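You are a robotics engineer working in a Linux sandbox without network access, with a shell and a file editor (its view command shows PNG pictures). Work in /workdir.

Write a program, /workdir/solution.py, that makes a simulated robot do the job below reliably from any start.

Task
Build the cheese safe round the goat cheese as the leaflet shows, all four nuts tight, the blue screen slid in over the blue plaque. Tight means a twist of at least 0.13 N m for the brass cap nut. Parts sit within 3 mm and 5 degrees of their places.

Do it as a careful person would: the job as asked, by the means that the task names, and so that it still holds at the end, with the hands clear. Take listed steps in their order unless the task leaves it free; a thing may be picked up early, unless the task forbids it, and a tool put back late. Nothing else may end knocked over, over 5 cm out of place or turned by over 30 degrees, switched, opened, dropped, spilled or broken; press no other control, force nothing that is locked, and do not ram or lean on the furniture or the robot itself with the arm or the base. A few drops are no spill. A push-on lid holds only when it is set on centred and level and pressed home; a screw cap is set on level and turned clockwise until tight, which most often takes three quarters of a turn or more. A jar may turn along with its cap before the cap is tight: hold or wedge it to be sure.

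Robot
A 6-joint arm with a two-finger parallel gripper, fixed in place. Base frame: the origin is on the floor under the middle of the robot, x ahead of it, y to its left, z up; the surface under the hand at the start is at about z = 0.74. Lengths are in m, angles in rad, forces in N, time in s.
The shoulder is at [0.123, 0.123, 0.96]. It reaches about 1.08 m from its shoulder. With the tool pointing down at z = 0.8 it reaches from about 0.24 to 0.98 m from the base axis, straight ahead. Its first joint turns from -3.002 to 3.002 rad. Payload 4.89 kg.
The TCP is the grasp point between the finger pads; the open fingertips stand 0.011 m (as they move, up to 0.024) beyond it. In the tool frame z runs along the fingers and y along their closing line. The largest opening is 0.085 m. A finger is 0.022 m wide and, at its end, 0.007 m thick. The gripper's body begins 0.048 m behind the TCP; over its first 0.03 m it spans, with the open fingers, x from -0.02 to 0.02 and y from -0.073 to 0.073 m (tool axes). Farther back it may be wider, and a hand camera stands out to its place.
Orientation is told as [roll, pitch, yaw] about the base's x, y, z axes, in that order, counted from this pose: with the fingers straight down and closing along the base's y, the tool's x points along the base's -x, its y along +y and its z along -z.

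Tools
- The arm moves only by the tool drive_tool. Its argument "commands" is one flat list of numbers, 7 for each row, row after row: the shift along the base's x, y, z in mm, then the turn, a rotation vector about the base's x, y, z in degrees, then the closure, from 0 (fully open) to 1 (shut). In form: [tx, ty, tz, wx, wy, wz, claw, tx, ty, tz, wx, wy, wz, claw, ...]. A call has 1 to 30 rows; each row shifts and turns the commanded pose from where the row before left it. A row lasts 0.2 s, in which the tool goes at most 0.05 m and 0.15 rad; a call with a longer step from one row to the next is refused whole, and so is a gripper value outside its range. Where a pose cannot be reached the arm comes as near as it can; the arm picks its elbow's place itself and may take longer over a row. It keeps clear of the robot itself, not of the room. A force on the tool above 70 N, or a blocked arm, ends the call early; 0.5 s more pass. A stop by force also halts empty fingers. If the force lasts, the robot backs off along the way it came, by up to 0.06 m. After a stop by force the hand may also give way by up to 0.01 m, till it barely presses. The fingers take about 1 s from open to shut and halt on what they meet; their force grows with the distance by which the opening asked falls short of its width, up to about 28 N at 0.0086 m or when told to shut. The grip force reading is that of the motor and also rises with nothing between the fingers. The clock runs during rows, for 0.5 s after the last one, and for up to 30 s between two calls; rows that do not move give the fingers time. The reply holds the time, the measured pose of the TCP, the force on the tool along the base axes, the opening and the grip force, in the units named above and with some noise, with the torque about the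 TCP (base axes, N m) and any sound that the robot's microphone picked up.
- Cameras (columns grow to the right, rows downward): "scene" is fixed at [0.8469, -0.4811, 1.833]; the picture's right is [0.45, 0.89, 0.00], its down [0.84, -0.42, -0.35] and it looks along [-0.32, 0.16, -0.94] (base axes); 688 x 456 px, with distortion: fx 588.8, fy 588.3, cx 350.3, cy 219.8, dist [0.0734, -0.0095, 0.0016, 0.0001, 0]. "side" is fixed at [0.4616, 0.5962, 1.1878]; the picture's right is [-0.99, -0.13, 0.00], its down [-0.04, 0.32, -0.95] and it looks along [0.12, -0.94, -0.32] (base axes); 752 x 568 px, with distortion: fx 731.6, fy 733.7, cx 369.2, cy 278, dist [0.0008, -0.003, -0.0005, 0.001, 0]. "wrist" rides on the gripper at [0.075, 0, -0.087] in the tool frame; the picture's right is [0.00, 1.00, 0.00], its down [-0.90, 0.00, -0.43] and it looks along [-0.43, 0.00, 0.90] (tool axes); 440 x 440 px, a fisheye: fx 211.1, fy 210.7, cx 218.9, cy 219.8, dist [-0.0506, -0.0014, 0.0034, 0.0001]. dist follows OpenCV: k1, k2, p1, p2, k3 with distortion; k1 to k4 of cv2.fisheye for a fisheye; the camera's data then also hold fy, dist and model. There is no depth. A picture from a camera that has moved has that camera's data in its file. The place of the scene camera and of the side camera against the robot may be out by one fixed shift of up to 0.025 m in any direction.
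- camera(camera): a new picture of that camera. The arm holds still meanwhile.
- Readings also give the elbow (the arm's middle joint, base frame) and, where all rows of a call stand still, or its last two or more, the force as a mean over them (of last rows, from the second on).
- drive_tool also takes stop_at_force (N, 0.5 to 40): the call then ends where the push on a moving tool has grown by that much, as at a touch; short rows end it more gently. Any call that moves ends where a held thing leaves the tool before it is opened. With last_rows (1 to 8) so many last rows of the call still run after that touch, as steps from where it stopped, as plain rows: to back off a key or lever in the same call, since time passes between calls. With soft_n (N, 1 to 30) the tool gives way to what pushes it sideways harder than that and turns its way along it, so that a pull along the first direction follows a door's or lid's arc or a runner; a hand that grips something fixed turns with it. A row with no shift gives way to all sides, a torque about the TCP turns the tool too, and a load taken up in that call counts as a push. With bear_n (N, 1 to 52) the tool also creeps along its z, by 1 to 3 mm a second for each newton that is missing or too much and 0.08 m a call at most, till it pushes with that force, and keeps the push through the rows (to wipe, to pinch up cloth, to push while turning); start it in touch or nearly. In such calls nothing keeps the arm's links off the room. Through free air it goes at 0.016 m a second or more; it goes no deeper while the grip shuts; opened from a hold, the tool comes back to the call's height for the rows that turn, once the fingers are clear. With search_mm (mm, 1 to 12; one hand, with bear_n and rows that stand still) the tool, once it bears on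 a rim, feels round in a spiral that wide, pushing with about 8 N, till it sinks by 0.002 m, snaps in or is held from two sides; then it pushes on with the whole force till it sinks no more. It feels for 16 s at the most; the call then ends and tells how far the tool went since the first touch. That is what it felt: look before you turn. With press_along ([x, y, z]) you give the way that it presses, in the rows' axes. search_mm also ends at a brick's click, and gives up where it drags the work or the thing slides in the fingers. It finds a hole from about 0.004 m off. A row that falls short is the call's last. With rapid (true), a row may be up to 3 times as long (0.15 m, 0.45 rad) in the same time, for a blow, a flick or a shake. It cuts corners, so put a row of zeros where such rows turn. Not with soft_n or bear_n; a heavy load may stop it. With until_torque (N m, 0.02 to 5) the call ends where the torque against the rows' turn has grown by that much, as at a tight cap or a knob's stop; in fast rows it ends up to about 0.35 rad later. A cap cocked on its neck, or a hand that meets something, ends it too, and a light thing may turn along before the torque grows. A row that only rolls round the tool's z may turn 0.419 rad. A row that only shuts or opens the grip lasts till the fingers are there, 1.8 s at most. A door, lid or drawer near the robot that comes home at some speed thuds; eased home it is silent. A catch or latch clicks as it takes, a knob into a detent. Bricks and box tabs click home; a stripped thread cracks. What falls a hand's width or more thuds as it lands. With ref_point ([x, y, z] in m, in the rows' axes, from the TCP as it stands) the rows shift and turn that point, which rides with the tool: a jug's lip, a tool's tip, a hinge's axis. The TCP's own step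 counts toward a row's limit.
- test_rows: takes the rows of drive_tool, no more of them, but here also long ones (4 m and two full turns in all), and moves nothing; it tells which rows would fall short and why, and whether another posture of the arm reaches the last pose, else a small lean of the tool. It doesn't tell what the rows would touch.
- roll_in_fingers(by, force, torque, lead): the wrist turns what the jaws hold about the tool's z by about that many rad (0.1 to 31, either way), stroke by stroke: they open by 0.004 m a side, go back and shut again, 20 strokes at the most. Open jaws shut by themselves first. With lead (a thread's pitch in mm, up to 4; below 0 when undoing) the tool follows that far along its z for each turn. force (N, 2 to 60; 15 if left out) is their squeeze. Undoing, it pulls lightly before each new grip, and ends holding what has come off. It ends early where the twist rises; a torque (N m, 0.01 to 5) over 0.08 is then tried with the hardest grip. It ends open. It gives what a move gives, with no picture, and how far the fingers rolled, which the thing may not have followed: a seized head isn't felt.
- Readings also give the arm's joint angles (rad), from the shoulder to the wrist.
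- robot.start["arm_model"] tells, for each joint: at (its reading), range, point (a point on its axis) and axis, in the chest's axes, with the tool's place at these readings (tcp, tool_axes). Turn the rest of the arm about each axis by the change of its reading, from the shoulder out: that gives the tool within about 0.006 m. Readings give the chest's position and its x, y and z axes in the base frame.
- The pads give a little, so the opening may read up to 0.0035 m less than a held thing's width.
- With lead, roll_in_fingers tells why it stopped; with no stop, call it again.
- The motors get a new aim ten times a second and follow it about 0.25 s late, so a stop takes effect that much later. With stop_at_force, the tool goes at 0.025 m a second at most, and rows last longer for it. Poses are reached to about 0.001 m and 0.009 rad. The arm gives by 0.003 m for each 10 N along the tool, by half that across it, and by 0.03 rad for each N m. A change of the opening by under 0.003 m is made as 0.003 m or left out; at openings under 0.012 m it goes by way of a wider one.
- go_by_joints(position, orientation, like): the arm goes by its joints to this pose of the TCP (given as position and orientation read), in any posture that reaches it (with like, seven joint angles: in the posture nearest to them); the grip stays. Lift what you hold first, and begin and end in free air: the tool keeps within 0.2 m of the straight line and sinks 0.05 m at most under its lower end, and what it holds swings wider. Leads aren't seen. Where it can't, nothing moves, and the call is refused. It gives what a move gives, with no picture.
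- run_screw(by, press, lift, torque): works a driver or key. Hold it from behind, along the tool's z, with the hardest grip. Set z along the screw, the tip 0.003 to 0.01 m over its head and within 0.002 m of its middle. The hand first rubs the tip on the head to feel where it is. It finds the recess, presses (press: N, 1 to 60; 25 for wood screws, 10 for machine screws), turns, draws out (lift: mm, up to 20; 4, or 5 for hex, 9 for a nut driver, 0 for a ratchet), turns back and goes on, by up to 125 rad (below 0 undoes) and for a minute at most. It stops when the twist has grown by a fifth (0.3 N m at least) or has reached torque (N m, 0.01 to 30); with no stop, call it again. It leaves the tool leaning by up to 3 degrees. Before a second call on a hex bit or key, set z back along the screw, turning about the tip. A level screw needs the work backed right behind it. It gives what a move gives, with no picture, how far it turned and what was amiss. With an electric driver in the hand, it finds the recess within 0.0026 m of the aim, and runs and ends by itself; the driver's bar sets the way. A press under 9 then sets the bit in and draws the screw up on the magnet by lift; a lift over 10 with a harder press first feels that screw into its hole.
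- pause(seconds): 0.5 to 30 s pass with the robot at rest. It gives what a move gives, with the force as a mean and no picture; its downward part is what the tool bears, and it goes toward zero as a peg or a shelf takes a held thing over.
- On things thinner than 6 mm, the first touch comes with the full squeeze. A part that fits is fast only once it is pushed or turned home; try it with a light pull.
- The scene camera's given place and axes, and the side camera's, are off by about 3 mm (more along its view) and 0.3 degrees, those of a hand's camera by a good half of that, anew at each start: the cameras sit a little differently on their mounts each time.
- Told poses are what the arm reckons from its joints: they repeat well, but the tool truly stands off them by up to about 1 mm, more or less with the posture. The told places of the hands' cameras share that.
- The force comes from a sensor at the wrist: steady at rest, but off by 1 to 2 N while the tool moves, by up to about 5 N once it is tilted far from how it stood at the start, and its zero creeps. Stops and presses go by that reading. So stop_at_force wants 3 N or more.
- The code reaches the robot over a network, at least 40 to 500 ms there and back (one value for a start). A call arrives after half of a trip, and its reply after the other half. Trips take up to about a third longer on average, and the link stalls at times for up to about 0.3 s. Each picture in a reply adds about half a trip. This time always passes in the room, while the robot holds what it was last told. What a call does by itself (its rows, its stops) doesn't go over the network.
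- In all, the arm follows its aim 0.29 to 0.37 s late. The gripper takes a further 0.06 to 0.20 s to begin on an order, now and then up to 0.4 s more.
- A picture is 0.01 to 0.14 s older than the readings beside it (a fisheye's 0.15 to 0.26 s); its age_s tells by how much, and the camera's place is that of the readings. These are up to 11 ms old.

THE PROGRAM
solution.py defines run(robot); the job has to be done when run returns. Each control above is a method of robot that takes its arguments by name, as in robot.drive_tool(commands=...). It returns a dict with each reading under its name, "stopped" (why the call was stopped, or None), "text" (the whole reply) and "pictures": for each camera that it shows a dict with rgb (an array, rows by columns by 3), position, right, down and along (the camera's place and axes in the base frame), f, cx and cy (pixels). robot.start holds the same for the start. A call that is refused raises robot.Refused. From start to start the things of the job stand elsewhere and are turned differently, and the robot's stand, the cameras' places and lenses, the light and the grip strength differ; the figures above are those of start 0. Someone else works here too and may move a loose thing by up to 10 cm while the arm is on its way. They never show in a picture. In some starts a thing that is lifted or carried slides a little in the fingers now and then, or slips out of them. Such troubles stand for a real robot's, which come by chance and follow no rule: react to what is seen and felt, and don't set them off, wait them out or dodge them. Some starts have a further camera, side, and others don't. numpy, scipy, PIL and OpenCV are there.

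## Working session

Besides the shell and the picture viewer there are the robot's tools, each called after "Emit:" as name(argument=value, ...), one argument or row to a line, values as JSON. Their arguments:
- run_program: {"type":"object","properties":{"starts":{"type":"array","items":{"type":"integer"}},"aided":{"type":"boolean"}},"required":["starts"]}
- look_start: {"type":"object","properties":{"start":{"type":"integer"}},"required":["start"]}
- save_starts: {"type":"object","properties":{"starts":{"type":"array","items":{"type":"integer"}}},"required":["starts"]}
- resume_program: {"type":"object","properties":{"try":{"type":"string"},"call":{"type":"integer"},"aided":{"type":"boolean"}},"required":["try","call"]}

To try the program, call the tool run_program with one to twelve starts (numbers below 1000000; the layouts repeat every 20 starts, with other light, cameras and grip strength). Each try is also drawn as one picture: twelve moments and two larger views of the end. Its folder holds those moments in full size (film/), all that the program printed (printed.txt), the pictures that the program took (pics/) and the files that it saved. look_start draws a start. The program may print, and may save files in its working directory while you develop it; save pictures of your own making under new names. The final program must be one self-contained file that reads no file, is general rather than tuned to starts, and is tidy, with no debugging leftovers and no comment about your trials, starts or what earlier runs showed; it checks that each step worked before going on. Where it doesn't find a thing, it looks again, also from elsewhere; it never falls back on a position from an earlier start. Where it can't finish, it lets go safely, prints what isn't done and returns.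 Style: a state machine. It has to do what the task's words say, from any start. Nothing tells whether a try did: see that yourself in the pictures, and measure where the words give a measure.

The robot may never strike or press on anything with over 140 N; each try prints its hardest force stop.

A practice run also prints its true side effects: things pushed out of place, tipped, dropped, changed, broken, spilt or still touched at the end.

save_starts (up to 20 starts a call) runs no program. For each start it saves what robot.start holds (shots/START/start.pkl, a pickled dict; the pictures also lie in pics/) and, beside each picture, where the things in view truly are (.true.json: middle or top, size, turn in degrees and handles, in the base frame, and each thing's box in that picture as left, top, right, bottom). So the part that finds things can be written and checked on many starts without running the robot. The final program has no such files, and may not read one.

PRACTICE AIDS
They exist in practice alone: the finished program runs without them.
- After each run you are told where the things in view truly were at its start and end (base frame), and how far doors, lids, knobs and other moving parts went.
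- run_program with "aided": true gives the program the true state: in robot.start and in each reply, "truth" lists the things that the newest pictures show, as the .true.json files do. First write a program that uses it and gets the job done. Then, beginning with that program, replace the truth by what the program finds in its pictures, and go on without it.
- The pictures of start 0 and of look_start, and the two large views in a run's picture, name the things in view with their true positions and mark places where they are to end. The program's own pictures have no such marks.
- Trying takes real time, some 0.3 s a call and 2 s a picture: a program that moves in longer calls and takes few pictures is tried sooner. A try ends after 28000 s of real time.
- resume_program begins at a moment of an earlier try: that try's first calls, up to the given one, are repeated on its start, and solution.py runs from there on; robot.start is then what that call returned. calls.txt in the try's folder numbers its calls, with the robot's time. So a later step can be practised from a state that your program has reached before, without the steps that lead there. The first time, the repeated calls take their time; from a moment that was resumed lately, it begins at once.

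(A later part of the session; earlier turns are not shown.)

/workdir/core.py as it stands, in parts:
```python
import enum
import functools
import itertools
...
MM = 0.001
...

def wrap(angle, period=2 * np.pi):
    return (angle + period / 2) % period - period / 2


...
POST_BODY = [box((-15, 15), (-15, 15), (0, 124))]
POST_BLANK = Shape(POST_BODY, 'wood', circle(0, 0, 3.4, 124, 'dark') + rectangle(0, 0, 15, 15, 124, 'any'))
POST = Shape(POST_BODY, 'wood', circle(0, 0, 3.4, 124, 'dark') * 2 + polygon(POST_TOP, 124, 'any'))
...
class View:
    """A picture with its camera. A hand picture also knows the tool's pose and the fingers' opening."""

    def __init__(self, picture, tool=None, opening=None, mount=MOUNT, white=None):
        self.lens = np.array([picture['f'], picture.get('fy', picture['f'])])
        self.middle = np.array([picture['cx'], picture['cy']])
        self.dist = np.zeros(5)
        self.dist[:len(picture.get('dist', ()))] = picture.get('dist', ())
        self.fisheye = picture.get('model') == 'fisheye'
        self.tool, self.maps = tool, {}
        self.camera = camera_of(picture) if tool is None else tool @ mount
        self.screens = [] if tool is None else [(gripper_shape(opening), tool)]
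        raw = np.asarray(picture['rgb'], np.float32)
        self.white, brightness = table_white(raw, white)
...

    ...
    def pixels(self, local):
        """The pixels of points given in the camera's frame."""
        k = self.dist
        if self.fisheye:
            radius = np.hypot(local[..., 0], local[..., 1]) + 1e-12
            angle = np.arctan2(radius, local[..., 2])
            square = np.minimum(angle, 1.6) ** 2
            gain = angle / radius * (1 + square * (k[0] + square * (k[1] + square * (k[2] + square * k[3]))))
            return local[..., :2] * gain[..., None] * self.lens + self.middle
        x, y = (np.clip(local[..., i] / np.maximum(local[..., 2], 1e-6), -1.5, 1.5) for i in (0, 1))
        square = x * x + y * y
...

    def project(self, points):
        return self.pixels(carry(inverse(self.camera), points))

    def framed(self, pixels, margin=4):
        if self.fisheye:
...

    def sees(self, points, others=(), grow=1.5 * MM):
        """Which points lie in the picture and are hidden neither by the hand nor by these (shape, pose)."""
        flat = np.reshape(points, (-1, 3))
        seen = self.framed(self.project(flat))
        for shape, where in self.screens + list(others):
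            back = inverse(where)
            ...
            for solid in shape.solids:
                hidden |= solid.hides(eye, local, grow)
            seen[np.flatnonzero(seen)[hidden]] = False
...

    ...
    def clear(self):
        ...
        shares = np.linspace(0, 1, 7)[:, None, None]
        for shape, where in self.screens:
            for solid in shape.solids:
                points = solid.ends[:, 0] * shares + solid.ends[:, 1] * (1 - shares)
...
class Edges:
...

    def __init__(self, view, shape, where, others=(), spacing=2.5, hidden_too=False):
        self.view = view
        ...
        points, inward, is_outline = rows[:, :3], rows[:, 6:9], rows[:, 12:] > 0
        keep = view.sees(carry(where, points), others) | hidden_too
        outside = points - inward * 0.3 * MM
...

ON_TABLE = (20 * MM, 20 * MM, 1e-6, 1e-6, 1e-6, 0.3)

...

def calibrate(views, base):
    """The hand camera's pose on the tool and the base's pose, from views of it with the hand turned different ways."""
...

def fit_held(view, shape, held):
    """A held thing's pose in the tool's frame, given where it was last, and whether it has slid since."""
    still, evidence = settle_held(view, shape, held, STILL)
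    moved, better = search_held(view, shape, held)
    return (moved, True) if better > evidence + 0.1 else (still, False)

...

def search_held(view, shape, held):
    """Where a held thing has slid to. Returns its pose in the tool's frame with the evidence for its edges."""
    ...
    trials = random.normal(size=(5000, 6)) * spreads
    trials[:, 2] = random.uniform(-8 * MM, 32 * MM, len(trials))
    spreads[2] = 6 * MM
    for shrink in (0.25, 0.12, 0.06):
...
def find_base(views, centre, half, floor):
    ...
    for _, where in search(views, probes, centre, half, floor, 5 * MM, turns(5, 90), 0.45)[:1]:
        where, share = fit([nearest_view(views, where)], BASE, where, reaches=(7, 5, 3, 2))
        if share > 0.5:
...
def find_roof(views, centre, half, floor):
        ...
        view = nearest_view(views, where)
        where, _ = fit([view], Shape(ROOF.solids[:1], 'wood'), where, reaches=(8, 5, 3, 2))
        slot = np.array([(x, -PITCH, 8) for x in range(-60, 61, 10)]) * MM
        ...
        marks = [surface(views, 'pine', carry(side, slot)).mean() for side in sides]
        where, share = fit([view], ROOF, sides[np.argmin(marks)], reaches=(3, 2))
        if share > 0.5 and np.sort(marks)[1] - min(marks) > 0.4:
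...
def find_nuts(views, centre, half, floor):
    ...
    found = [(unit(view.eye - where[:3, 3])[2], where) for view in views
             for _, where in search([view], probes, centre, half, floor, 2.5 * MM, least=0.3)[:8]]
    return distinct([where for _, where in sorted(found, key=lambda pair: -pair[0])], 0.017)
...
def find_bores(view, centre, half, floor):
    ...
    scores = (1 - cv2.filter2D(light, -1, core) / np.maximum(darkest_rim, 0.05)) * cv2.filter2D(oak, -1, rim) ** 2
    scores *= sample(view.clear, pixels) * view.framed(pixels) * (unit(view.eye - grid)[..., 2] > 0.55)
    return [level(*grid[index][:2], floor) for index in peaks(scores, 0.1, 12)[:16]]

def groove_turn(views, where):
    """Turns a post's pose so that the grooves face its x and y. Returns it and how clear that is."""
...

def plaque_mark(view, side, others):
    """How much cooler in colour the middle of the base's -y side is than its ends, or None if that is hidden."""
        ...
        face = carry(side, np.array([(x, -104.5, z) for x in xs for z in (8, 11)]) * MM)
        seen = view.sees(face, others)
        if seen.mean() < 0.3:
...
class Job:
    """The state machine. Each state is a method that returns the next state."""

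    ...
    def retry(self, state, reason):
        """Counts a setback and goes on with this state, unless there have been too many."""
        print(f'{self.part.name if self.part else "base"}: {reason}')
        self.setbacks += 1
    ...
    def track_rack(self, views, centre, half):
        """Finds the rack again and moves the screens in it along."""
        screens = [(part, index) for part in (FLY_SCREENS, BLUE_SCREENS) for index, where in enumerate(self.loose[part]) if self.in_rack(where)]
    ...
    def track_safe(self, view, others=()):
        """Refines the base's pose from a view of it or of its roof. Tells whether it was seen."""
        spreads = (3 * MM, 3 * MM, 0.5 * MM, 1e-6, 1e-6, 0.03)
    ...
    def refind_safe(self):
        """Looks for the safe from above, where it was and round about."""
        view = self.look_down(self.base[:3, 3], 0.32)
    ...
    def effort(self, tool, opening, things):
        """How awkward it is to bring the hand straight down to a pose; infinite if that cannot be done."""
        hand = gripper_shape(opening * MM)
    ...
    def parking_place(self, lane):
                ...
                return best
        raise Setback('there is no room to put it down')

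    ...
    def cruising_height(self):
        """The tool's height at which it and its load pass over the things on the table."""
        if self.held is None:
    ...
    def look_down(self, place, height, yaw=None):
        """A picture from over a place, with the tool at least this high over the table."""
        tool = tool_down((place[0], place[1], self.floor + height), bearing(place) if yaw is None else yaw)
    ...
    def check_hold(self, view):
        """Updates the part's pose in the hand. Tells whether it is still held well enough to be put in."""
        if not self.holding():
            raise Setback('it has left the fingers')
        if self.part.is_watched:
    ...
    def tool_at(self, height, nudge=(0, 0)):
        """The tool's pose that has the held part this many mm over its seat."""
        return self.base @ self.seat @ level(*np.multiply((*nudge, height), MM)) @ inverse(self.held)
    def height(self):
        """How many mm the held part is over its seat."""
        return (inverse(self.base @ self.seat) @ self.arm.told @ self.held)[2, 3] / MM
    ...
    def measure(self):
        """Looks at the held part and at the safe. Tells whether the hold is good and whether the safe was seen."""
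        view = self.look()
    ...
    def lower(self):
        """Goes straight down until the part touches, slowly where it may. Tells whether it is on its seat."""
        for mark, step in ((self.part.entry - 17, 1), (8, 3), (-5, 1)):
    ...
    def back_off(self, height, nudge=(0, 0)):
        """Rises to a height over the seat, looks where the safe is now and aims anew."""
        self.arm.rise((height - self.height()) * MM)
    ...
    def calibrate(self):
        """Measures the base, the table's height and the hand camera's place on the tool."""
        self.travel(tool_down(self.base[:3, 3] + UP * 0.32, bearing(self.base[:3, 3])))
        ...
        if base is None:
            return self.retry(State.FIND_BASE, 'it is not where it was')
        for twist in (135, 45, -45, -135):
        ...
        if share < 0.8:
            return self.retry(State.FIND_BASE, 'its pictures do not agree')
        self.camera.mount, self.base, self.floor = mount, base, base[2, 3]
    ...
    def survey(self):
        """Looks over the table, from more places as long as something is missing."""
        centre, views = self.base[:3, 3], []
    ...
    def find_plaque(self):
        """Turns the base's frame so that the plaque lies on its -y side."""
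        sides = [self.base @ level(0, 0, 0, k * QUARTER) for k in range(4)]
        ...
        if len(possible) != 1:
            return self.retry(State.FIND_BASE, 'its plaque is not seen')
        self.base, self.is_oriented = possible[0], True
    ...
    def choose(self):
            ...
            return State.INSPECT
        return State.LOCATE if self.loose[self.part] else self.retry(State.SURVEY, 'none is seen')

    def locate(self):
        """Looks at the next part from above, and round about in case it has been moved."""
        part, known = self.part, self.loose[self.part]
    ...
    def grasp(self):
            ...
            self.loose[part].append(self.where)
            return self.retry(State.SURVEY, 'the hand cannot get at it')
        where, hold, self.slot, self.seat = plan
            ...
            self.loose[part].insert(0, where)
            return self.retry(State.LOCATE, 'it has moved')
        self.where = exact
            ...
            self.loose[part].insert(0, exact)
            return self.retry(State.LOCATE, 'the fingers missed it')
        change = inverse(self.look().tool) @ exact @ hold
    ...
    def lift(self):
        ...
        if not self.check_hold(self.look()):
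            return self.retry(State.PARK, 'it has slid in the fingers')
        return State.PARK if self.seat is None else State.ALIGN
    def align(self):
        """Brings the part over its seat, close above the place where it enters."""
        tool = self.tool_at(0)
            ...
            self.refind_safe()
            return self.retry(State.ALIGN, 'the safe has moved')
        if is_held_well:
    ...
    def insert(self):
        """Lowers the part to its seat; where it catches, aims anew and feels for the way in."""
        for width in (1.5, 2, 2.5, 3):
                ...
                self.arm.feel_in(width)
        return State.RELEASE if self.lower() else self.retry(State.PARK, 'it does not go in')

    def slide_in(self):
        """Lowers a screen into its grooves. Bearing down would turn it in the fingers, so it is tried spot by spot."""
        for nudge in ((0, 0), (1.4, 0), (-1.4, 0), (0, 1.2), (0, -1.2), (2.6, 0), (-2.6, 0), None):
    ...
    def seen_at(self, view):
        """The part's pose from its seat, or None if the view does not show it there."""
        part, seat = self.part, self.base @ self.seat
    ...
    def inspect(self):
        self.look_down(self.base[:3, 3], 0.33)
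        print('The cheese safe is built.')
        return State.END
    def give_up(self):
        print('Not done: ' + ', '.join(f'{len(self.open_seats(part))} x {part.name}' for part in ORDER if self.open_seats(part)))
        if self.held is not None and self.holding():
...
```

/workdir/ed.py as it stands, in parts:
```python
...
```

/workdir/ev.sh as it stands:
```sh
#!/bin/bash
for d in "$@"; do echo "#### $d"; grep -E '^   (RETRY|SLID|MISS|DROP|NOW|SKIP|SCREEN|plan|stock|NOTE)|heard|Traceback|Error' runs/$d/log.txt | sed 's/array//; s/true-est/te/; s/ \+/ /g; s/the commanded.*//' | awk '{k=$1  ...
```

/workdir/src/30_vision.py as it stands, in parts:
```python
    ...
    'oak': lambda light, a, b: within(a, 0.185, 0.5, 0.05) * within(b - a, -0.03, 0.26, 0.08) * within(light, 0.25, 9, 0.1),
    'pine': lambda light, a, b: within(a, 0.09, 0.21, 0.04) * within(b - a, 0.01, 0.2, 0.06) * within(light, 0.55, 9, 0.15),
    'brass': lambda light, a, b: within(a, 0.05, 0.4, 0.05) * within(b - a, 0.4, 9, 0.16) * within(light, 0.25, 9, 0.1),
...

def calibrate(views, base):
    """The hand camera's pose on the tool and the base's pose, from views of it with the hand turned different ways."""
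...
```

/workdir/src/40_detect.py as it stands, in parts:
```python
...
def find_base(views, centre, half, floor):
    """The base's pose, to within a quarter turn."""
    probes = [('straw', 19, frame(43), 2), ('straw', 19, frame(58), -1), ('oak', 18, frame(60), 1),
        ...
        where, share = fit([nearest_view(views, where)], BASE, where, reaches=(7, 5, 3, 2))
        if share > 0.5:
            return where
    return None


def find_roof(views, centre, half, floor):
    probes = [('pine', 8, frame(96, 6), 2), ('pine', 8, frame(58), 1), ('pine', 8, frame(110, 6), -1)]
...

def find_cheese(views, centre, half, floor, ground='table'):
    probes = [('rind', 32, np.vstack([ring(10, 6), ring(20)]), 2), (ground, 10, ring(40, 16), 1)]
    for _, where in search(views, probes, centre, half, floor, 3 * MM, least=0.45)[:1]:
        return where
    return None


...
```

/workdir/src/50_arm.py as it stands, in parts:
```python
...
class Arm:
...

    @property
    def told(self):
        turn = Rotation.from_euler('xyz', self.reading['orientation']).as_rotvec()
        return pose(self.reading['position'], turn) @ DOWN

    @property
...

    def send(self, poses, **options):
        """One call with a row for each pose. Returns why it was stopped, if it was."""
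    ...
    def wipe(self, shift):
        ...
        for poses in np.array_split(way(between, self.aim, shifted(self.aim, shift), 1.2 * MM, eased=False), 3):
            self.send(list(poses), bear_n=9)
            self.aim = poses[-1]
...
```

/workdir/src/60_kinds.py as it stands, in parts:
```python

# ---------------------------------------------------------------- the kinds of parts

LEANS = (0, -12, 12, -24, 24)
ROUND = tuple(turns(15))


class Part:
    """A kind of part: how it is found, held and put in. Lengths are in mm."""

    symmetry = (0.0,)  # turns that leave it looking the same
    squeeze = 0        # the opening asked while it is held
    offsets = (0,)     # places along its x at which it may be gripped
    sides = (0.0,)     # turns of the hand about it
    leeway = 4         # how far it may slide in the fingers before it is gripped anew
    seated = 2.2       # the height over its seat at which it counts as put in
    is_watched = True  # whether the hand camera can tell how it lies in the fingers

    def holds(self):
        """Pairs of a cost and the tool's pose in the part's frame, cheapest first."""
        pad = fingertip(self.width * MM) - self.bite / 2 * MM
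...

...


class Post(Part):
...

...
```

```bash
cd /workdir && cp -r src old/src_ctx4 && cat > e1.py <<'E'
from ed import *
sub('src/10_geometry.py',("import enum\n","import copy\nimport enum\n"),
("def wrap(angle,","def is_upright(matrix):\n    return tilt_of(matrix) < 30 * DEG\n\n\ndef wrap(angle,"))
V='src/30_vision.py'
sub(V,
("        self.screens = [] if tool is None else [(gripper_shape(opening), tool)]\n","        self.hand, self.things = [(gripper_shape(opening), tool)], []\n"),
('''    """A picture with its camera. A hand picture also knows the tool's pose and the fingers' opening."""

    def __init__(self, picture, tool=None, opening=None, mount=MOUNT, white=None):''','''    """A picture of the hand camera, with the tool's pose and the fingers' opening."""

    def __init__(self, picture, tool, opening, mount=MOUNT, white=None):'''),
('''        self.dist = np.zeros(5)
        self.dist[:len(picture.get('dist', ()))] = picture.get('dist', ())
        self.fisheye = picture.get('model') == 'fisheye'
        self.tool, self.maps = tool, {}
        self.camera = camera_of(picture) if tool is None else tool @ mount
''','''        self.dist = picture['dist']
        self.tool, self.camera, self.maps = tool, tool @ mount, {}
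'''),
("for shape, where in self.screens:\n","for shape, where in self.hand:\n"),
('''    def sees(self, points, others=(), grow=1.5 * MM):
        """Which points lie in the picture and are hidden neither by the hand nor by these (shape, pose)."""''',
'''    def behind(self, things):
        """The same view, minding that these (shape, pose) pairs hide what lies behind them."""
        view = copy.copy(self)
        view.things = self.things + list(things)
        return view

    def sees(self, points):
        """Which points lie in the picture and are not hidden."""'''),
("in self.screens + list(others):","in self.hand + self.things:"),
("solid.hides(eye, local, grow)","solid.hides(eye, local, 1.5 * MM)"),
("def __init__(self, view, shape, where, others=(), spacing","def __init__(self, view, shape, where, spacing"),
("view.sees(carry(where, points), others) |","view.sees(carry(where, points)) |"),
)
cut(V,'        k = self.dist\n','    def project(','''        k = self.dist
        radius = np.hypot(local[..., 0], local[..., 1]) + 1e-12
        angle = np.arctan2(radius, local[..., 2])
        square = np.minimum(angle, 1.6) ** 2
        gain = angle / radius * (1 + square * (k[0] + square * (k[1] + square * (k[2] + square * k[3]))))
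        return local[..., :2] * gain[..., None] * self.lens + self.middle

''')
cut(V,'    def framed(','    def behind(','''    def framed(self, pixels):
        return np.linalg.norm(pixels - (self.size - 1) / 2, axis=-1) < self.size[0] / 2 - 4

''')
cut(V,'ON_TABLE = (','def calibrate(','''def resting(where, turn=0.3):
    """The spreads, in its own axes, of a thing that may slide and turn on a level top."""
    up = np.abs(where[2, :3])
    return np.concatenate([20 * MM * (1 - up), turn * up]) + 1e-6


def fit(view, shape, where, spreads=None, reaches=(5, 3, 2)):
    """Refines a pose by shifts along and turns about its own axes. Returns it with the share of edges met."""
    spreads, values = resting(where) if spreads is None else spreads, np.zeros(6)

    def moved(trial):
        return where @ pose(trial[:3], trial[3:])

    for stage in (reaches, (1.5, 1.5)):
        values, share = adjust([Edges(view, shape, moved(values))], lambda trial: [inverse(view.camera) @ moved(trial)],
                               spreads, stage, values)
    return moved(values), share


def evidence(view, shape, where):
    """How strongly a view shows the edges of a shape at this pose."""
    edges = Edges(view, shape, where)
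    return edges.score(inverse(view.camera) @ where) if len(edges.points) > 5 else -1.0


''')
sub(V,
('''def fit_held(view, shape, held):
    """A held thing's pose in the tool's frame, given where it was last, and whether it has slid since."""
    still, evidence = settle_held(view, shape, held, STILL)
    moved, better = search_held(view, shape, held)
    return (moved, True) if better > evidence + 0.1 else (still, False)''',
'''def fit_held(view, shape, held, slack):
    """A held thing's pose in the tool's frame, given where it was last and how far it can slide."""
    still, score = settle_held(view, shape, held, STILL)
    moved, better = search_held(view, shape, held, slack)
    return moved if better > score + 0.1 else still'''),
("def search_held(view, shape, held):","def search_held(view, shape, held, slack):"),
("    trials[:, 2] = random.uniform(-8 * MM, 32 * MM, len(trials))\n","    trials[:, :3] -= random.uniform(-8 * MM, slack, (len(trials), 1)) * view.tool[2, :3]\n"))

D='src/40_detect.py'
sub(D,
("fit([nearest_view(views, where)], BASE,","fit(nearest_view(views, where), BASE,"),
("fit([view], Shape(ROOF.solids[:1]","fit(view, Shape(ROOF.solids[:1]"),
("fit([view], ROOF,","fit(view, ROOF,"),
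("def plaque_mark(view, side, others):","def plaque_mark(view, side):"),
("view.sees(face, others)","view.sees(face)"),
("2.5 * MM, least=0.3)[:8]]","2.5 * MM, least=0.3)[:10]\n             if view.sees(carry(where, [NUT.middle]))[0]]"),
("    scores *= sample(view.clear, pixels) * view.framed(pixels) * (unit","    scores *= sample(view.clear, pixels) * view.framed(pixels) * (unit"),
)
cut(D,'def groove_turn(','def plaque_mark(','''def groove_mark(view, side):
    """How clearly a post shows a groove on its +x side: as a stripe down that face, or else as a notch in its top."""
    def contrast(groove, beside):
        groove, beside = (np.log(view.colours(carry(side, np.multiply(points, MM))) + 0.05) for points in (groove, beside))
        return np.linalg.norm(groove - beside.mean(axis=0), axis=1).mean()

    heights = [z for z in range(60, 115, 6) if view.sees(carry(side, np.array([(15, -9, z), (15, 9, z)]) * MM)).all()]
    if len(heights) > 2 and unit(carry(inverse(side), view.eye) - (15 * MM, 0, 90 * MM))[0] > 0.15:
        return np.mean([contrast([(15, y, z) for y in (-2.5, 0, 2.5)], [(15, -9, z), (15, 9, z)]) for z in heights])
    return contrast([(x, y, 124) for x in (12, 13.5) for y in (-2, 0, 2)], [(12.5, -8.5, 124), (12.5, 8.5, 124), (8, 0, 124)])


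def fit_post(view, where):
    """A standing post's pose from its bore's place, with its grooves facing its x and y, and the share of edges met."""
    top = Shape(POST_BODY, None, rectangle(0, 0, 15, 15, 124, 'any'))
    where = max((where @ level(0, 0, 0, yaw) for yaw in turns(6, 90)), key=lambda option: evidence(view, top, option))
    where, _ = fit(view, POST_BLANK, where, reaches=(3, 2))
    sides = [where @ level(0, 0, 0, k * QUARTER) for k in range(4)]
    marks = np.array([groove_mark(view, side) for side in sides])
    return fit(view, POST, sides[np.argmax(marks + np.roll(marks, -1))], reaches=(2,))


def find_posts(views, centre, half, floor):
    """The poses of the standing posts."""
    body = np.array([(x, y, z) for z in (122, 100, 75, 50, 25) for x, y in ring(7, 4)]) * MM
    found = []
    for where in [bore for view in views for bore in find_bores(view, centre, half, floor)]:
        points = carry(where, body)
        showing = {view: points[seen] for view in views for seen in [view.sees(points)] if seen[:8].all()}
        if not showing or any(apart(where, other) < 0.02 for other in found):
            continue
        if min(sample(view.map_of('wood'), view.project(seen)).mean() for view, seen in showing.items()) > 0.7:
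            where, share = fit_post(nearest_view(showing, where), where)
            if share > 0.55:
                found.append(where)
    return found


def lying(shape):
    """The pose, from the spot under its middle, of an upright shape that has fallen along x."""
    return pose((-shape.middle[2], 0, shape.points[:, 0].max()), (0, QUARTER, 0))


def find_lying_posts(views, centre, half, floor):
    lengths = range(-50, 51, 20)
    probes = [('oak', 22, spots(lengths, (-7, 7)), 2), ('oak', 15, spots(lengths, (-32, 32)), -1), ('oak', 15, spots((-80, 80), (-7, 7)), -0.5)]
    found = []
    for _, spot in search(views, probes, centre, half, floor, 4 * MM, turns(6, 180), 0.5)[:8]:
        view = nearest_view(views, spot)
        where, share = fit(view, POST_OUTLINE, spot @ lying(POST), reaches=(7, 5, 3, 2))
        if share > 0.6 and view.sees(carry(where, POST.wire)).mean() > 0.7:
            found.append(where)
    return distinct(found, 0.03)


''')
sub('src/20_parts.py',("POST_BLANK = ","POST_OUTLINE = Shape(POST_BODY, 'wood')\nPOST_BLANK = "))
E
python3 e1.py && cat > g2.py <<'E'
from dev import *
import glob,os
def options(view,where):
    spot=level(*carry(where,NUT.middle)[:2],0.74)
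    up=fit(view,NUT,spot,resting(spot,0),(4,3,2))
    res=[]
    for yaw in turns(30):
        w=spot@level(0,0,0,yaw)@lying(NUT); res.append(fit(view,NUT,w,resting(w,0.3),(4,3,2)))
    return up,res
def miss(view,w):
    e=Edges(view,NUT,w,spacing=1.0); local=inverse(view.camera)@w; px,n=e.lay(local); m,_,wt=e.match(local,2)
    d=np.where(wt>0.2,np.abs(np.sum((m-px)*n,axis=1)),1.5); return np.sqrt(np.mean(np.minimum(d,1.5)**2))
for run in ['020_start4','020_start5','020_start7','020_start9','020_start10','020_start11']:
    S=shots(run); got={}
    for n,p in S.items():
        if p['tag'] not in('LOCATE:nut','GRASP:nut') or p['width']<0.025: continue
        v=view_of(p)
        t=[x for x in p['read'].get('truth',[]) if x['name']=='brass cap nut' and x['centre'][2]<0.76 and np.linalg.norm(x['centre'][:2]-v.tool[:2,3])<0.08]
        for x in t[:1]:
            k=(p['tag'],x['tilt']>20)
            if k in got: continue
            got[k]=1
            w=find_nuts([v],np.array(x['centre']),0.02,0.74)[0]
            t0=time.time(); up,res=options(v,w)
            ms=[miss(v,r[0]) for r in res]; b=int(np.argmin(ms)); opp=min(m for m,r in zip(ms,res) if abs(wrap(yaw_of(r[0])-yaw_of(res[b][0])))>2)
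            print(run[4:],n,p['tag'][0],'tilt',x['tilt'],'yaw',x['yaw'],'up %.2f %.2f'%(up[1],miss(v,up[0])),'| lying %.2f %.2f opp %.2f yaw %.0f'%(res[b][1],ms[b],opp,np.degrees(yaw_of(res[b][0]))),(carry(res[b][0],NUT.middle)-x['centre'])*1000,'%.1fs'%(time.time()-t0))
E
cat src/10* src/20* src/30* src/40* src/50* > core.py; python3 g2.py
```

```text
start4 332 L tilt 0 yaw 131.0 up 0.67 0.90 | lying 0.67 0.89 opp 1.00 yaw 123 [ 1.62 -1.81 -1.8 ] 0.1s
start4 334 G tilt 0 yaw 131.0 up 1.00 0.33 | lying 0.60 0.92 opp 0.96 yaw -89 [-0.15 -0.64 -1.8 ] 0.2s
start4 429 G tilt 90 yaw -32.0 up 0.40 1.22 | lying 0.98 0.38 opp 0.49 yaw 58 [-0.52  0.73  0.2 ] 0.2s
start4 431 L tilt 90 yaw -32.0 up 0.61 0.92 | lying 0.90 0.50 opp 0.50 yaw 57 [-0.45  0.11  0.2 ] 0.2s
start5 243 L tilt 0 yaw -26.0 up 0.78 0.70 | lying 0.60 0.91 opp 0.96 yaw 118 [ 0.66 -2.45 -1.8 ] 0.2s
start5 245 G tilt 0 yaw -26.0 up 0.98 0.39 | lying 0.70 0.86 opp 0.89 yaw -96 [ 0.23 -1.41 -1.8 ] 0.2s
start5 265 L tilt 90 yaw 89.0 up 0.78 0.71 | lying 0.97 0.44 opp 0.72 yaw -180 [0.24 0.68 0.2 ] 0.2s
start5 267 G tilt 90 yaw 89.0 up 0.40 1.19 | lying 1.00 0.21 opp 0.70 yaw 179 [-0.33  0.38  0.2 ] 0.2s
start7 240 L tilt 0 yaw -121.0 up 0.78 0.64 | lying 0.63 0.94 opp 0.95 yaw -151 [ 2.88 -0.4  -1.8 ] 0.2s
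start7 243 G tilt 0 yaw -121.0 up 0.98 0.52 | lying 0.78 0.76 opp 0.82 yaw 153 [-1.72  0.59 -1.8 ] 0.2s
start7 289 L tilt 90 yaw 140.0 up 0.72 0.85 | lying 0.83 0.69 opp 0.74 yaw 62 [ 0.06 -0.01  0.2 ] 0.1s
start7 291 G tilt 90 yaw 140.0 up 0.38 1.21 | lying 1.00 0.26 opp 0.73 yaw 48 [ 1.06 -1.17  0.2 ] 0.2s
start9 249 L tilt 0 yaw -30.0 up 0.72 0.71 | lying 0.60 0.93 opp 0.94 yaw 118 [ 0.84 -2.84 -1.8 ] 0.1s
start9 251 G tilt 0 yaw -30.0 up 0.95 0.33 | lying 0.72 0.84 opp 0.87 yaw -95 [ 0.63 -1.77 -1.8 ] 0.2s
start9 344 L tilt 90 yaw 57.0 up 0.72 0.90 | lying 0.93 0.51 opp 0.57 yaw 156 [ 0.61 -1.25  0.2 ] 0.1s
start9 346 G tilt 90 yaw 57.0 up 0.23 1.30 | lying 1.00 0.30 opp 0.41 yaw 147 [ 0.5  -0.67  0.2 ] 0.2s
start10 274 L tilt 0 yaw 42.0 up 0.83 0.74 | lying 0.63 0.86 opp 0.91 yaw 179 [ 2.43  0.13 -1.8 ] 0.1s
start10 276 G tilt 0 yaw 42.0 up 0.97 0.38 | lying 0.76 0.79 opp 0.84 yaw -25 [ 1.24  0.16 -1.8 ] 0.2s
start10 369 L tilt 90 yaw -53.0 up 0.61 0.94 | lying 0.97 0.45 opp 0.57 yaw -133 [0.05 0.53 0.2 ] 0.1s
start10 371 G tilt 90 yaw -53.0 up 0.50 1.14 | lying 0.98 0.29 opp 0.65 yaw -143 [-0.35  0.5   0.2 ] 0.2s
start11 253 L tilt 0 yaw 134.0 up 0.78 0.80 | lying 0.63 0.93 opp 0.93 yaw -148 [ 1.41  0.71 -1.8 ] 0.1s
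start11 255 G tilt 0 yaw 134.0 up 1.00 0.26 | lying 0.69 0.83 opp 0.91 yaw -68 [ 0.12 -0.77 -1.8 ] 0.2s
start11 296 L tilt 90 yaw 117.0 up 0.89 0.69 | lying 0.90 0.58 opp 0.77 yaw -155 [0.71 0.87 0.2 ] 0.2s
start11 298 G tilt 90 yaw 117.0 up 0.33 1.24 | lying 1.00 0.34 opp 0.93 yaw -155 [-0.22 -0.06  0.2 ] 0.2s
```

```bash
cd /workdir && grep -H '^   plan' runs/020*/log.txt runs/019*/log.txt | sed 's/runs\///; s/\/log.txt//' | cut -c1-90; for r in 020_start4 020_start5; do grep -E '^==|lower|plan' runs/$r/log.txt | grep -A8 -E 'plan fly' | cut -c1-70 | head -24; done
```

```text
020_start10:   plan fly screen hold x -44 lean 0 0
020_start10:   plan nut hold x -4 lean -12 1
020_start10:   plan nut hold x 4 lean 12 3
020_start10:   plan nut hold x 4 lean 12 3
020_start10:   plan nut hold x 4 lean 12 3
020_start10:   plan nut hold x 4 lean 12 3
020_start10:   plan nut hold x 4 lean 12 3
020_start10:   plan nut hold x 4 lean 12 3
020_start10:   plan nut hold x 4 lean 12 3
020_start10:   plan nut hold x 4 lean 12 3
020_start10:   plan nut hold x 4 lean 12 3
020_start10:   plan nut hold x 4 lean 12 3
020_start10:   plan nut hold x 4 lean 12 3
020_start10:   plan nut hold x 4 lean 12 3
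020_start11:   plan fly screen hold x -44 lean 0 2
020_start4:   plan fly screen hold x -44 lean 0 1
020_start4:   plan nut hold x -4 lean -12 2
020_start4:   plan nut hold x -4 lean -12 0
020_start5:   plan fly screen hold x -44 lean 0 2
020_start6:   plan cheese hold x -2 lean -12 0
020_start6:   plan fly screen hold x -44 lean 0 0
020_start7:   plan fly screen hold x -44 lean 0 1
020_start8:   plan post hold x 1 lean 12 1
020_start8:   plan fly screen hold x -44 lean 0 2
020_start8:   plan nut hold x 4 lean 12 3
020_start9:   plan fly screen hold x -44 lean 0 1
020_start9:   plan nut hold x 4 lean 12 3
019_start0:   plan fly screen hold x -44 lean 0 0
019_start1:   plan fly screen hold x -44 lean 0 1
019_start3:   plan fly screen hold x -44 lean 0 1
019_start4:   plan fly screen hold x -44 lean 0 2
   plan fly screen hold x -44 lean 0 1
== LIFT:fly screen call 204 t 466
== ALIGN:fly screen call 206 t 469
== SLIDE_IN:fly screen call 213 t 486
   lower fly screen 119.6
   lower fly screen 119.6
   lower fly screen 119.5
   lower fly screen 119.5
   lower fly screen 119.5
   plan fly screen hold x -44 lean 0 2
== LIFT:fly screen call 201 t 474
== ALIGN:fly screen call 203 t 476
== SLIDE_IN:fly screen call 209 t 494
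   lower fly screen 0.8
== RELEASE:fly screen call 213 t 511
== VERIFY:fly screen call 215 t 515
== CHOOSE:fly screen call 217 t 518
== LOCATE:roof call 217 t 518
```

```bash
cd /workdir && cat > e2.py <<'E'
from ed import *
V='src/30_vision.py'
sub(V,('''def calibrate(views''','''def misfit(view, shape, where):
    """By how many pixels the edges of a shape at this pose miss those of a view, up to 1.5."""
    edges, local = Edges(view, shape, where, spacing=1.0), inverse(view.camera) @ where
    if len(edges.points) < 6:
        return 1.5
    matched, normals, weights = edges.match(local, 2)
    misses = np.abs(np.sum((matched - edges.lay(local)[0]) * normals, axis=1))
    return np.sqrt(np.mean(np.where(weights > 0.2, np.minimum(misses, 1.5), 1.5) ** 2))


def calibrate(views'''),
("    'pine': lambda","    'base': lambda *colour: np.maximum(SURFACES['oak'](*colour), SURFACES['straw'](*colour)),\n    'pine': lambda"))
sub('src/40_detect.py',("def find_cheese(views, centre, half, floor, ground='table'):\n","def find_cheese(views, centre, half, floor):\n    ground = 'base' if floor > TABLE + 0.01 else 'table'\n"))
sub('src/50_arm.py',("            self.send(list(poses), bear_n=9)","            self.send(list(poses), bear_n=9, press_along=[0, 0, -1])"),
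("    def send(self,",'''    @property
    def is_squeezing(self):
        return self.reading['gripper_force'] > 2

    def send(self,'''))
open('src/60_kinds.py','w').write('''

# ---------------------------------------------------------------- the kinds of parts

LEANS = (0, -12, 12, -24, 24)
ROUND = tuple(turns(15))


class Part:
    """A kind of part: how it is found, held and put in. Lengths are in mm."""

    symmetry = (0.0,)   # turns that leave it looking the same
    squeeze = 0         # the opening asked while it is held
    offsets = (0,)      # places along its x at which it may be gripped
    sides = (0.0,)      # turns of the hand about it
    scoop = None        # the (x, z) of the fingertips in the slanting hold by which it is stood up after a fall
    perch = None        # the height at which it may come to lie on the safe
    leeway = 4          # how far it may slide in the fingers before it is gripped anew
    seated = 2.2        # the height over its seat at which it counts as put in
    is_watched = False  # whether the hand camera can tell how it lies in the fingers

    def hold(self, x, z, side, lean, overlap=0):
        """The tool's pose in the part's frame, with the fingertips reaching this far past a point."""
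        reach = fingertip(self.width * MM) - overlap * MM
        return tool_down((x * MM, 0, z * MM), side) @ pose(turn=(0, lean * DEG, 0)) @ pose((0, 0, -reach))

    def slanting_hold(self):
        return self.hold(*self.scoop, 0, -45)

    def holds(self, where):
        """The ways to take it as it stands or lies: a cost, the hold and its poses that look alike, cheapest first."""
        if not is_upright(where):
            across = self.hold(self.width / 2 - 4.5, self.shape.middle[2] / MM, 0, -90)
            return [(0, self.slanting_hold(), self.either_end(where)), (20, across, self.either_end(where))]
        alike = [where @ level(0, 0, 0, turn) for turn in self.symmetry]
        options = [(abs(lean) / 6 + abs(x) / 15, self.hold(x, self.tips + self.bite / 2 + abs(lean) / 8, side, lean, self.bite / 2), alike)
                   for lean, x, side in itertools.product(LEANS, self.offsets, self.sides)]
        return sorted(options, key=lambda option: option[0])

    def either_end(self, where):
        """The poses that a lying part cannot be told from."""
        return [where, where @ pose((0, 0, 2 * self.shape.middle[2]), (np.pi, 0, 0))]

    def middle(self, where):
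        return carry(where, self.shape.middle)

    def find(self, views, centre, half, floor):
        """The rough poses of such parts on a level top."""
        return []

    def find_fallen(self, views, centre, half, floor):
        """The rough poses of such parts that have fallen over, where find does not see them."""
        return []

    def refine(self, view, where):
        """Its exact pose from a close view, or None if it is not there."""
        where, share = fit(view, self.shape, where, resting(where, 0.1), (4, 3, 2))
        return where if share > 0.55 else None

    def is_home(self, off):
        """Whether a part seen at this pose from its seat is in its place."""
        return off[2, 3] < 4.5 * MM


class Post(Part):
    name, shape = 'post', POST
    seen_held = Shape(POST_BODY, 'any', POST.marks)
    width, wide, tips, bite = 30, 48, 91, 33
    sides, scoop = tuple(turns(90)), (3, 95)
    entry, leeway, is_watched = 140, 10, True
    seats = [level(i * PITCH * MM, j * PITCH * MM, 14 * MM, k * QUARTER) for k, (i, j) in enumerate(CORNERS)]
    find, find_fallen = staticmethod(find_posts), staticmethod(find_lying_posts)

    def refine(self, view, where):
        where, share = fit_post(view, where) if is_upright(where) else fit(view, POST_OUTLINE, where)
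        return where if share > 0.6 else None


class Cheese(Part):
    name, shape = 'cheese', CHEESE
    seen_held = Shape(CHEESE.solids, 'blue')
    width, wide, tips, bite = 53, 80, 6, 22
    symmetry, squeeze, perch = ROUND, 49.5, 18
    entry, seated = 0, 26
    seats = [level(0, 0, 18 * MM)]
    find = staticmethod(find_cheese)

    def refine(self, view, where):
        for spot in find_cheese([view], where[:3, 3], 0.02, where[2, 3]):
            spot = level(*spot[:3, 3], yaw_of(where))
            return fit(view, CHEESE, spot, resting(spot, 0), (6, 4, 3, 2))[0]
        return None

    def is_home(self, off):
        return np.linalg.norm(off[:2, 3]) < 1.8 * MM


class FlyScreen(Part):
    name, shape, rail = 'fly screen', FLY_SCREEN, 'pine'
    seen_held = Shape([PANE], 'any', rectangle(0, 0, 68.5, 3, 119, 'any'))
    width, wide, tips, bite = 6, 19, 95, 24
    symmetry, offsets = (0.0, np.pi), (0, -44)
    entry, seated = 120, 26
    seats = [level(0, 0, 0, k * QUARTER) @ level(0, -PITCH * MM, 18 * MM) for k in (1, 2, 3)]
    spreads = (MM, 3 * MM, 0.5 * MM, 1e-6, 1e-6, 0.03)

    def stands_at(self, views, where):
        """Whether the views show its top rail at about this pose."""
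        rail = np.array([(x, 0, 118) for x in range(-45, 46, 10)]) * MM
        return surface([nearest_view(views, where)], self.rail, carry(where, rail)).mean() > 0

    def seek(self, view, where):
        """Slides a rough pose along the top rail until both ends match."""
        where, _ = fit(view, self.shape, where, self.spreads, (4, 3, 2))
        ends = Edges(view, Shape(self.shape.solids, None, self.shape.marks[1:4:2]), where, spacing=1, hidden_too=True)
        options = [where @ level(x * MM, 0, 0) for x in range(-30, 31)]
        scores = ndimage.uniform_filter1d([ends.score(inverse(view.camera) @ option) for option in options], 3)
        return options[np.argmax(scores)]

    def refine(self, view, where):
        where, share = fit(view, self.shape, where, self.spreads, (3, 2))
        return where if share > 0.55 else None


class Roof(Part):
    name, shape = 'roof', ROOF
    seen_held = Shape(ROOF.solids[:1], 'any', ROOF_SLOT + [edge for i, j in CORNERS for edge in circle(i * PITCH, j * PITCH, 3.5, 8, 'dark')])
    width, wide, tips, bite = 18, 45, 12, 22
    sides, perch = (0.0, np.pi), 154
    entry, seated, is_watched = 16, 3, True
    seats = [level(0, 0, 138 * MM)]
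    find = staticmethod(find_roof)


class Nut(Part):
    name, shape = 'nut', NUT
    seen_held = NUT
    width, wide, tips, bite = 18, 36, 3.5, 14
    symmetry, scoop, perch = ROUND, (-1, 10), 146
    entry, seated = 8, 7
    seats = [level(i * PITCH * MM, j * PITCH * MM, 146 * MM) for i, j in CORNERS]
    find = staticmethod(find_nuts)

    def either_end(self, where):
        return [where]

    def refine(self, view, where):
        """Its outline also tells whether it stands or lies, and which way its dome points."""
        spot = level(*self.middle(where)[:2], carry(where, NUT.points)[:, 2].min(), yaw_of(where))
        fits = [fit(view, NUT, spot, resting(spot, 0), (4, 3, 2))]
        fits += [fit(view, NUT, spot @ level(0, 0, 0, yaw) @ lying(NUT), reaches=(4, 3, 2)) for yaw in turns(30)]
        where, share = min(fits, key=lambda pair: misfit(view, NUT, pair[0]) - 0.15 * is_upright(pair[0]))
        return where if share > 0.55 else None


class BlueScreen(FlyScreen):
    name, shape, rail = 'blue screen', BLUE_SCREEN, 'blue'
    seen_held = Shape([PANE, TAB], 'blue', BLUE_SCREEN.marks)
    tips, bite = 133, 25
    offsets = (0,)
    entry = 128
    seats = [level(0, -PITCH * MM, 18 * MM)]


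POSTS, CHEESES, FLY_SCREENS, ROOFS, NUTS, BLUE_SCREENS = ORDER = Post(), Cheese(), FlyScreen(), Roof(), Nut(), BlueScreen()
RACKED = (FLY_SCREENS, FLY_SCREENS, FLY_SCREENS, BLUE_SCREENS)
''')
D='src/40_detect.py'
sub(D,('''            return where
    return None


def rack_slot''','''            return [where]
    return []


def rack_slot'''),
('''    for _, where in search(views, probes, centre, half, floor, 3 * MM, least=0.45)[:1]:
        return where
    return None
''','''    return [where for _, where in search(views, probes, centre, half, floor, 3 * MM, least=0.45)[:1]]
'''))
E
python3 e2.py; cat > src/70_job.py <<'E'


# ---------------------------------------------------------------- the job

State = enum.Enum('State', 'FIND_BASE CALIBRATE SURVEY FIND_PLAQUE CHOOSE LOCATE APPROACH GRASP LIFT ALIGN INSERT SLIDE_IN '
                           'RELEASE FASTEN VERIFY PARK SQUARE_UP RECOVER FINISH GIVE_UP END')

HEADROOM = 0.195  # over the table; clears everything but the leaflet
TIGHT = 0.22      # N m
PATIENCE = 16     # setbacks allowed between one part and the next


class Job:
    """The state machine. Each state is a method that returns the next state."""

    def __init__(self, robot):
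        self.arm = Arm(robot)
        self.camera = HandCamera(self.arm)
        self.floor = TABLE
        self.base = self.rack = self.leaflet = self.ground = None
        self.is_oriented = False
        self.loose = {part: [] for part in ORDER}   # poses of the parts that are still to be fetched
        self.fitted = {part: {} for part in ORDER}  # poses on the base, by slot
        self.part = self.where = None               # the kind in work, and where that part last stood
        self.hold = self.slot = self.seat = None    # the plan for it
        self.held = self.gripped = None             # its pose in the tool's frame, now and when it was gripped
        self.is_tight = False
        self.setbacks = 0

    def run(self):
        state = State.FIND_BASE
        while state is not State.END:
            state = self.step(state)

    def step(self, state):
        try:
            return getattr(self, state.name.lower())()
        except (Setback, self.arm.robot.Refused) as reason:
            return State.END if state is State.GIVE_UP else self.retry(State.RECOVER, reason)

    def retry(self, state, reason):
        """Counts a setback and goes on with this state, unless there have been too many."""
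        print(f'{self.part.name if self.part else "base"}: {reason}')
        self.setbacks += 1
        return state if self.setbacks <= PATIENCE else State.GIVE_UP

    # ------------------------------------------------ what is known

    def fittings(self):
        """The parts put on the base, as (shape, pose) pairs."""
        return [(part.shape, self.base @ seat) for part in ORDER for seat in self.fitted[part].values()]

    def kit(self):
        """The safe, the rack and the loose parts, without the one in work."""
        rack = [] if self.rack is None else [(RACK, self.rack)]
        return [(BASE_WITH_RODS, self.base)] + self.fittings() + rack + [(part.shape, where) for part in ORDER for where in self.loose[part]]

    def obstacles(self):
        return self.kit() + ([] if self.leaflet is None else [(LEAFLET, self.leaflet)])

    def open_seats(self, part):
        return [slot for slot in range(len(part.seats)) if slot not in self.fitted[part]]

    def on_safe(self, where):
        return np.abs((inverse(self.base) @ where)[:2, 3]).max() < 0.11

    def in_rack(self, where):
        return self.rack is not None and apart(where, self.rack) < 0.075 and is_upright(where)

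    def leave(self, where):
        """Notes that the part in work is loose again, and is the next to be fetched."""
        self.loose[self.part].insert(0, where)
        self.where = self.held = None

    def spot(self, part, views, centre, half, wanted):
        """Further parts of a kind in these views. If too few stand on the table, it also looks for fallen ones."""
        tall = [thing for thing in self.kit() if thing[0] not in (NUT, CHEESE, ROOF) or self.on_safe(thing[1])]
        views = [view.behind(tall) for view in views]
        found = [where for where in part.find(views, centre, half, self.floor)
                 if not self.on_safe(where) and all(apart(where, known) > 0.015 for known in self.loose[part])]
        if len(found) < wanted and part is self.part:
            views = [view.behind((part.shape, where) for where in found) for view in views]
            found += part.find_fallen(views, centre, half, self.floor)
            if part.perch:
                found += filter(self.on_safe, part.find(views, self.base[:3, 3], 0.11, self.floor + part.perch * MM))
        return found

    def track_rack(self, views, centre, half):
        """Finds the rack again and moves the screens in it along."""
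        filled = [self.rack is None or any(apart(where, rack_slot(self.rack, slot)) < 0.019 for where in self.loose[part])
                  for slot, part in enumerate(RACKED)]
        rack = find_rack(views, centre, half, self.floor, filled)
        if rack is None:
            return
        for part in set(RACKED):
            is_short = len(self.loose[part]) < len(self.open_seats(part))
            slots = [(filled[slot], rack_slot(rack, slot)) for slot in range(4) if RACKED[slot] is part]
            self.loose[part] = ([where for where in self.loose[part] if not self.in_rack(where)]
                                + [where for is_filled, where in slots if is_filled or is_short and part.stands_at(views, where)])
        self.rack = rack

    def track_safe(self, view):
        """Refines the base's pose from a view of it or of its roof. Tells whether it was seen."""
        shape, seat = (ROOF, self.fitted[ROOFS][0]) if self.fitted[ROOFS] else (BASE, np.eye(4))
        view = view.behind(thing for thing in self.fittings() if thing[0] is not shape)
        where, share = fit(view, shape, self.base @ seat, (3 * MM, 3 * MM, 0.5 * MM, 1e-6, 1e-6, 0.03), (4, 3, 2))
        if share > 0.6:
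            self.base = where @ inverse(seat)
        return share > 0.6

    def refind_safe(self):
        """Looks for the safe from above, where it was and round about."""
        view = self.look_down(self.base[:3, 3], 0.32, bearing(self.base[:3, 3]) + np.sin(2.4 * self.setbacks))
        if self.track_safe(view):
            return
        seat = self.fitted[ROOFS].get(0)
        found = (find_base([view], self.base[:3, 3], 0.15, self.floor) if seat is None
                 else find_roof([view], self.base[:3, 3], 0.15, self.floor + seat[2, 3]))
        for where in found:
            self.base = level(*where[:2, 3], self.floor, yaw_of(self.base) + wrap(yaw_of(where) - yaw_of(self.base), QUARTER))

    # ------------------------------------------------ planning

    def effort(self, tool, opening, things):
        """How awkward it is to bring the hand straight down to a pose; infinite if that cannot be done."""
        hand = gripper_shape(opening * MM)
        if not attainable(tool) or carry(tool, np.vstack([hand.points, WRIST.points]))[:, 2].min() < self.floor + 1.5 * MM:
            return np.inf
        room = min(gap((shape, shifted(tool, UP * rise)), things, 0.015) for shape in (hand, WRIST) for rise in (0, 0.03, 0.07))
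        return np.inf if room < 2.5 * MM else (0.015 - room) / (3 * MM) + abs(twist_of(tool)) / 3

    def plan(self, ways):
        """Settles on the cheapest of these ways to take the part, and on its seat. Tells whether there is one.

        Where no hold serves for putting it in as well, there is no seat, and the part is to be parked and gripped anew.
        """
        part, things = self.part, self.obstacles()
        best, detour = (np.inf,), 20
        for cost, hold, alike in ways:
            if cost >= best[0]:
                break
            pick, where = min(((self.effort(where @ hold, part.wide, things), where) for where in alike), key=lambda pair: pair[0])
            if cost + pick + detour < best[0]:
                best = (cost + pick + detour, where, hold, None, None)
            if cost + pick >= best[0] or not is_upright(where):
                continue
            for slot, turn in itertools.product(self.open_seats(part), part.symmetry):
                seat = part.seats[slot] @ level(0, 0, 0, turn)
                total = cost + pick + self.effort(self.base @ seat @ hold, part.width + 10, things)
                if total < best[0]:
                    best = (total, where, hold, slot, seat)
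        if best[0] < np.inf:
            self.where, self.hold, self.slot, self.seat = best[1:]
        return best[0] < np.inf

    def parking_place(self, postures, holds):
        """A level pose on the table with room for the part in these postures, and for the hand in these holds."""
        places = plan_grid(self.base[:3, 3], 0.6, 0.02, self.floor + 0.01).reshape(-1, 3)
        reach = np.linalg.norm(places[:, :2], axis=1)
        places, shape, things = places[(reach > 0.42) & (reach < 0.8)], self.part.shape, self.obstacles()
        room = np.min([solid.distance(carry(inverse(where), places)) for other, where in things for solid in other.solids]
                      + [0.02 - self.ground.distance(places)], axis=0)
        merit = np.minimum(room, shape.radius + 0.05) - 0.05 * np.linalg.norm(places - self.arm.aim[:3, 3], axis=1)

        def cost(spot):
            poses = [spot @ posture for posture in postures]
            space = min(min(gap((shape, where), things, 0.06), 0.04 - self.ground.distance(carry(where, shape.points)).max()) for where in poses)
            if space < 0.012:
                return np.inf
            return max(self.effort(where @ hold, self.part.wide, things) for where in poses for hold in holds) - space / (10 * MM)

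        for place in places[np.argsort(-merit)[self.setbacks:120:4]]:
            best = min((level(*place[:2], self.floor, yaw) for yaw in turns(15)), key=cost)
            if cost(best) < 3:
                return best
        raise Setback('there is no room to put it down')

    # ------------------------------------------------ moving and looking

    def look(self):
        return self.camera.look()

    def near_leaflet(self, tool):
        load = [(gripper_shape(WIDEST), tool), (WRIST, tool)] + ([] if self.held is None else [(self.part.shape, tool @ self.held)])
        return self.leaflet is not None and min(gap(thing, [(LEAFLET, self.leaflet)]) for thing in load) < 0.025

    def cruising_height(self):
        """The tool's height at which it and its load pass over the things on the table."""
        if self.held is None:
            return self.floor + HEADROOM + 0.025
        points = carry(self.held, self.part.shape.points)
        hanging = points[:, 2] if self.part is ROOFS else np.linalg.norm(points, axis=1)
        return self.floor + HEADROOM + hanging.max()

    def travel(self, goal):
        height = self.cruising_height()
        poses = self.arm.route(goal, height)
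        if any(self.near_leaflet(tool) for tool in poses if tool[2, 3] > height - MM):
            poses = self.arm.route(goal, height + 0.11)
        self.arm.follow(poses)

    def look_down(self, place, height, yaw=None):
        """A picture from over a place, with the tool at least this high over the table."""
        swing = swing_at(place)
        twist = np.clip(wrap(swing - (bearing(place) if yaw is None else yaw)), -2.6, 2.6)
        tool = tool_down((place[0], place[1], self.floor + height), swing - twist)
        while self.near_leaflet(within_reach(tool)):
            tool = shifted(tool, UP * 0.03)
        self.travel(tool)
        return self.look()

    def look_at(self, place, height, yaw):
        """A picture from nearly straight over a place, with the hand beside it."""
        return self.look_down(place + 0.03 * heading(yaw), height, yaw)

    # ------------------------------------------------ the part in the hand

    def holding(self):
        return self.arm.is_squeezing and abs(self.arm.opening / MM - self.part.width) < 2.5

    def check_hold(self, view):
        """Updates the part's pose in the hand. Tells whether it is still held well enough to be put in."""
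        if not self.holding():
            raise Setback('it has left the fingers')
        if self.part.is_watched:
            self.held = fit_held(view, self.part.seen_held, self.held, self.part.bite * MM)
        change = self.held @ inverse(self.gripped)
        return np.linalg.norm(change[:3, 3]) < self.part.leeway * MM and np.linalg.norm(turn_of(change)) < 5 * DEG

    def tool_at(self, height, nudge=(0, 0)):
        """The tool's pose that has the held part this many mm over its seat."""
        return self.base @ self.seat @ level(*np.multiply((*nudge, height), MM)) @ inverse(self.held)

    def height(self):
        """How many mm the held part is over its seat."""
        return (inverse(self.base @ self.seat) @ self.arm.told @ self.held)[2, 3] / MM

    def aim_at(self, height, nudge=(0, 0)):
        self.arm.settle(self.tool_at(height, nudge), self.held[:3, 3])

    def track_past_load(self, view):
        return self.track_safe(view.behind([(self.part.shape, view.tool @ self.held)]))

    def measure(self):
        """Looks at the held part and at the safe. Tells whether the hold is good and whether the safe was seen."""
        view = self.look()
        return self.check_hold(view), self.track_past_load(view) or self.part is ROOFS

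    def lower(self):
        """Goes straight down until the part touches, slowly where it may. Tells whether it is on its seat."""
        for mark, step in ((self.part.entry - 17, 1), (8, 3), (-5, 1)):
            if -5 <= mark < self.height() - 1:
                if not self.arm.creep(shifted(self.arm.aim, UP * (mark - self.height()) * MM), 3.5, step * MM):
                    break
        if not self.holding():
            raise Setback('it has left the fingers')
        return self.height() < self.part.seated

    def back_off(self, height, nudge=(0, 0)):
        """Rises to a height over the seat, looks where the safe is now and aims anew."""
        self.arm.rise((height - self.height()) * MM)
        self.track_past_load(self.look())
        self.aim_at(height, nudge)

    def let_go(self, opening):
        self.arm.grip(opening * MM)
        self.held = None
        self.arm.rise(0.04)

    def set_down(self):
        """Brings the held part to rest on the table, still in the fingers. Returns its pose."""
        arm, rest = self.arm, self.where
        if isinstance(self.part, FlyScreen):
            return self.wipe_level()
        if self.seat is not None and apart(arm.aim @ self.held, rest) < 0.03 and not self.on_safe(rest):
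            arm.move(shifted(rest @ inverse(self.held), UP * max((arm.aim @ self.held - rest)[2, 3], 0.01)), 0.005)
        else:
            is_across = abs(self.held[2, 2]) < 0.35
            posture = lying(self.part.shape) if is_across else np.eye(4)
            rest = self.parking_place([posture], [inverse(self.held)] + ([self.part.slanting_hold()] if is_across else [])) @ posture
            self.travel(shifted(rest @ inverse(self.held), UP * 0.05))
            self.check_hold(self.look())
            arm.move(shifted(rest @ inverse(self.held), UP * 0.025), 0.01)
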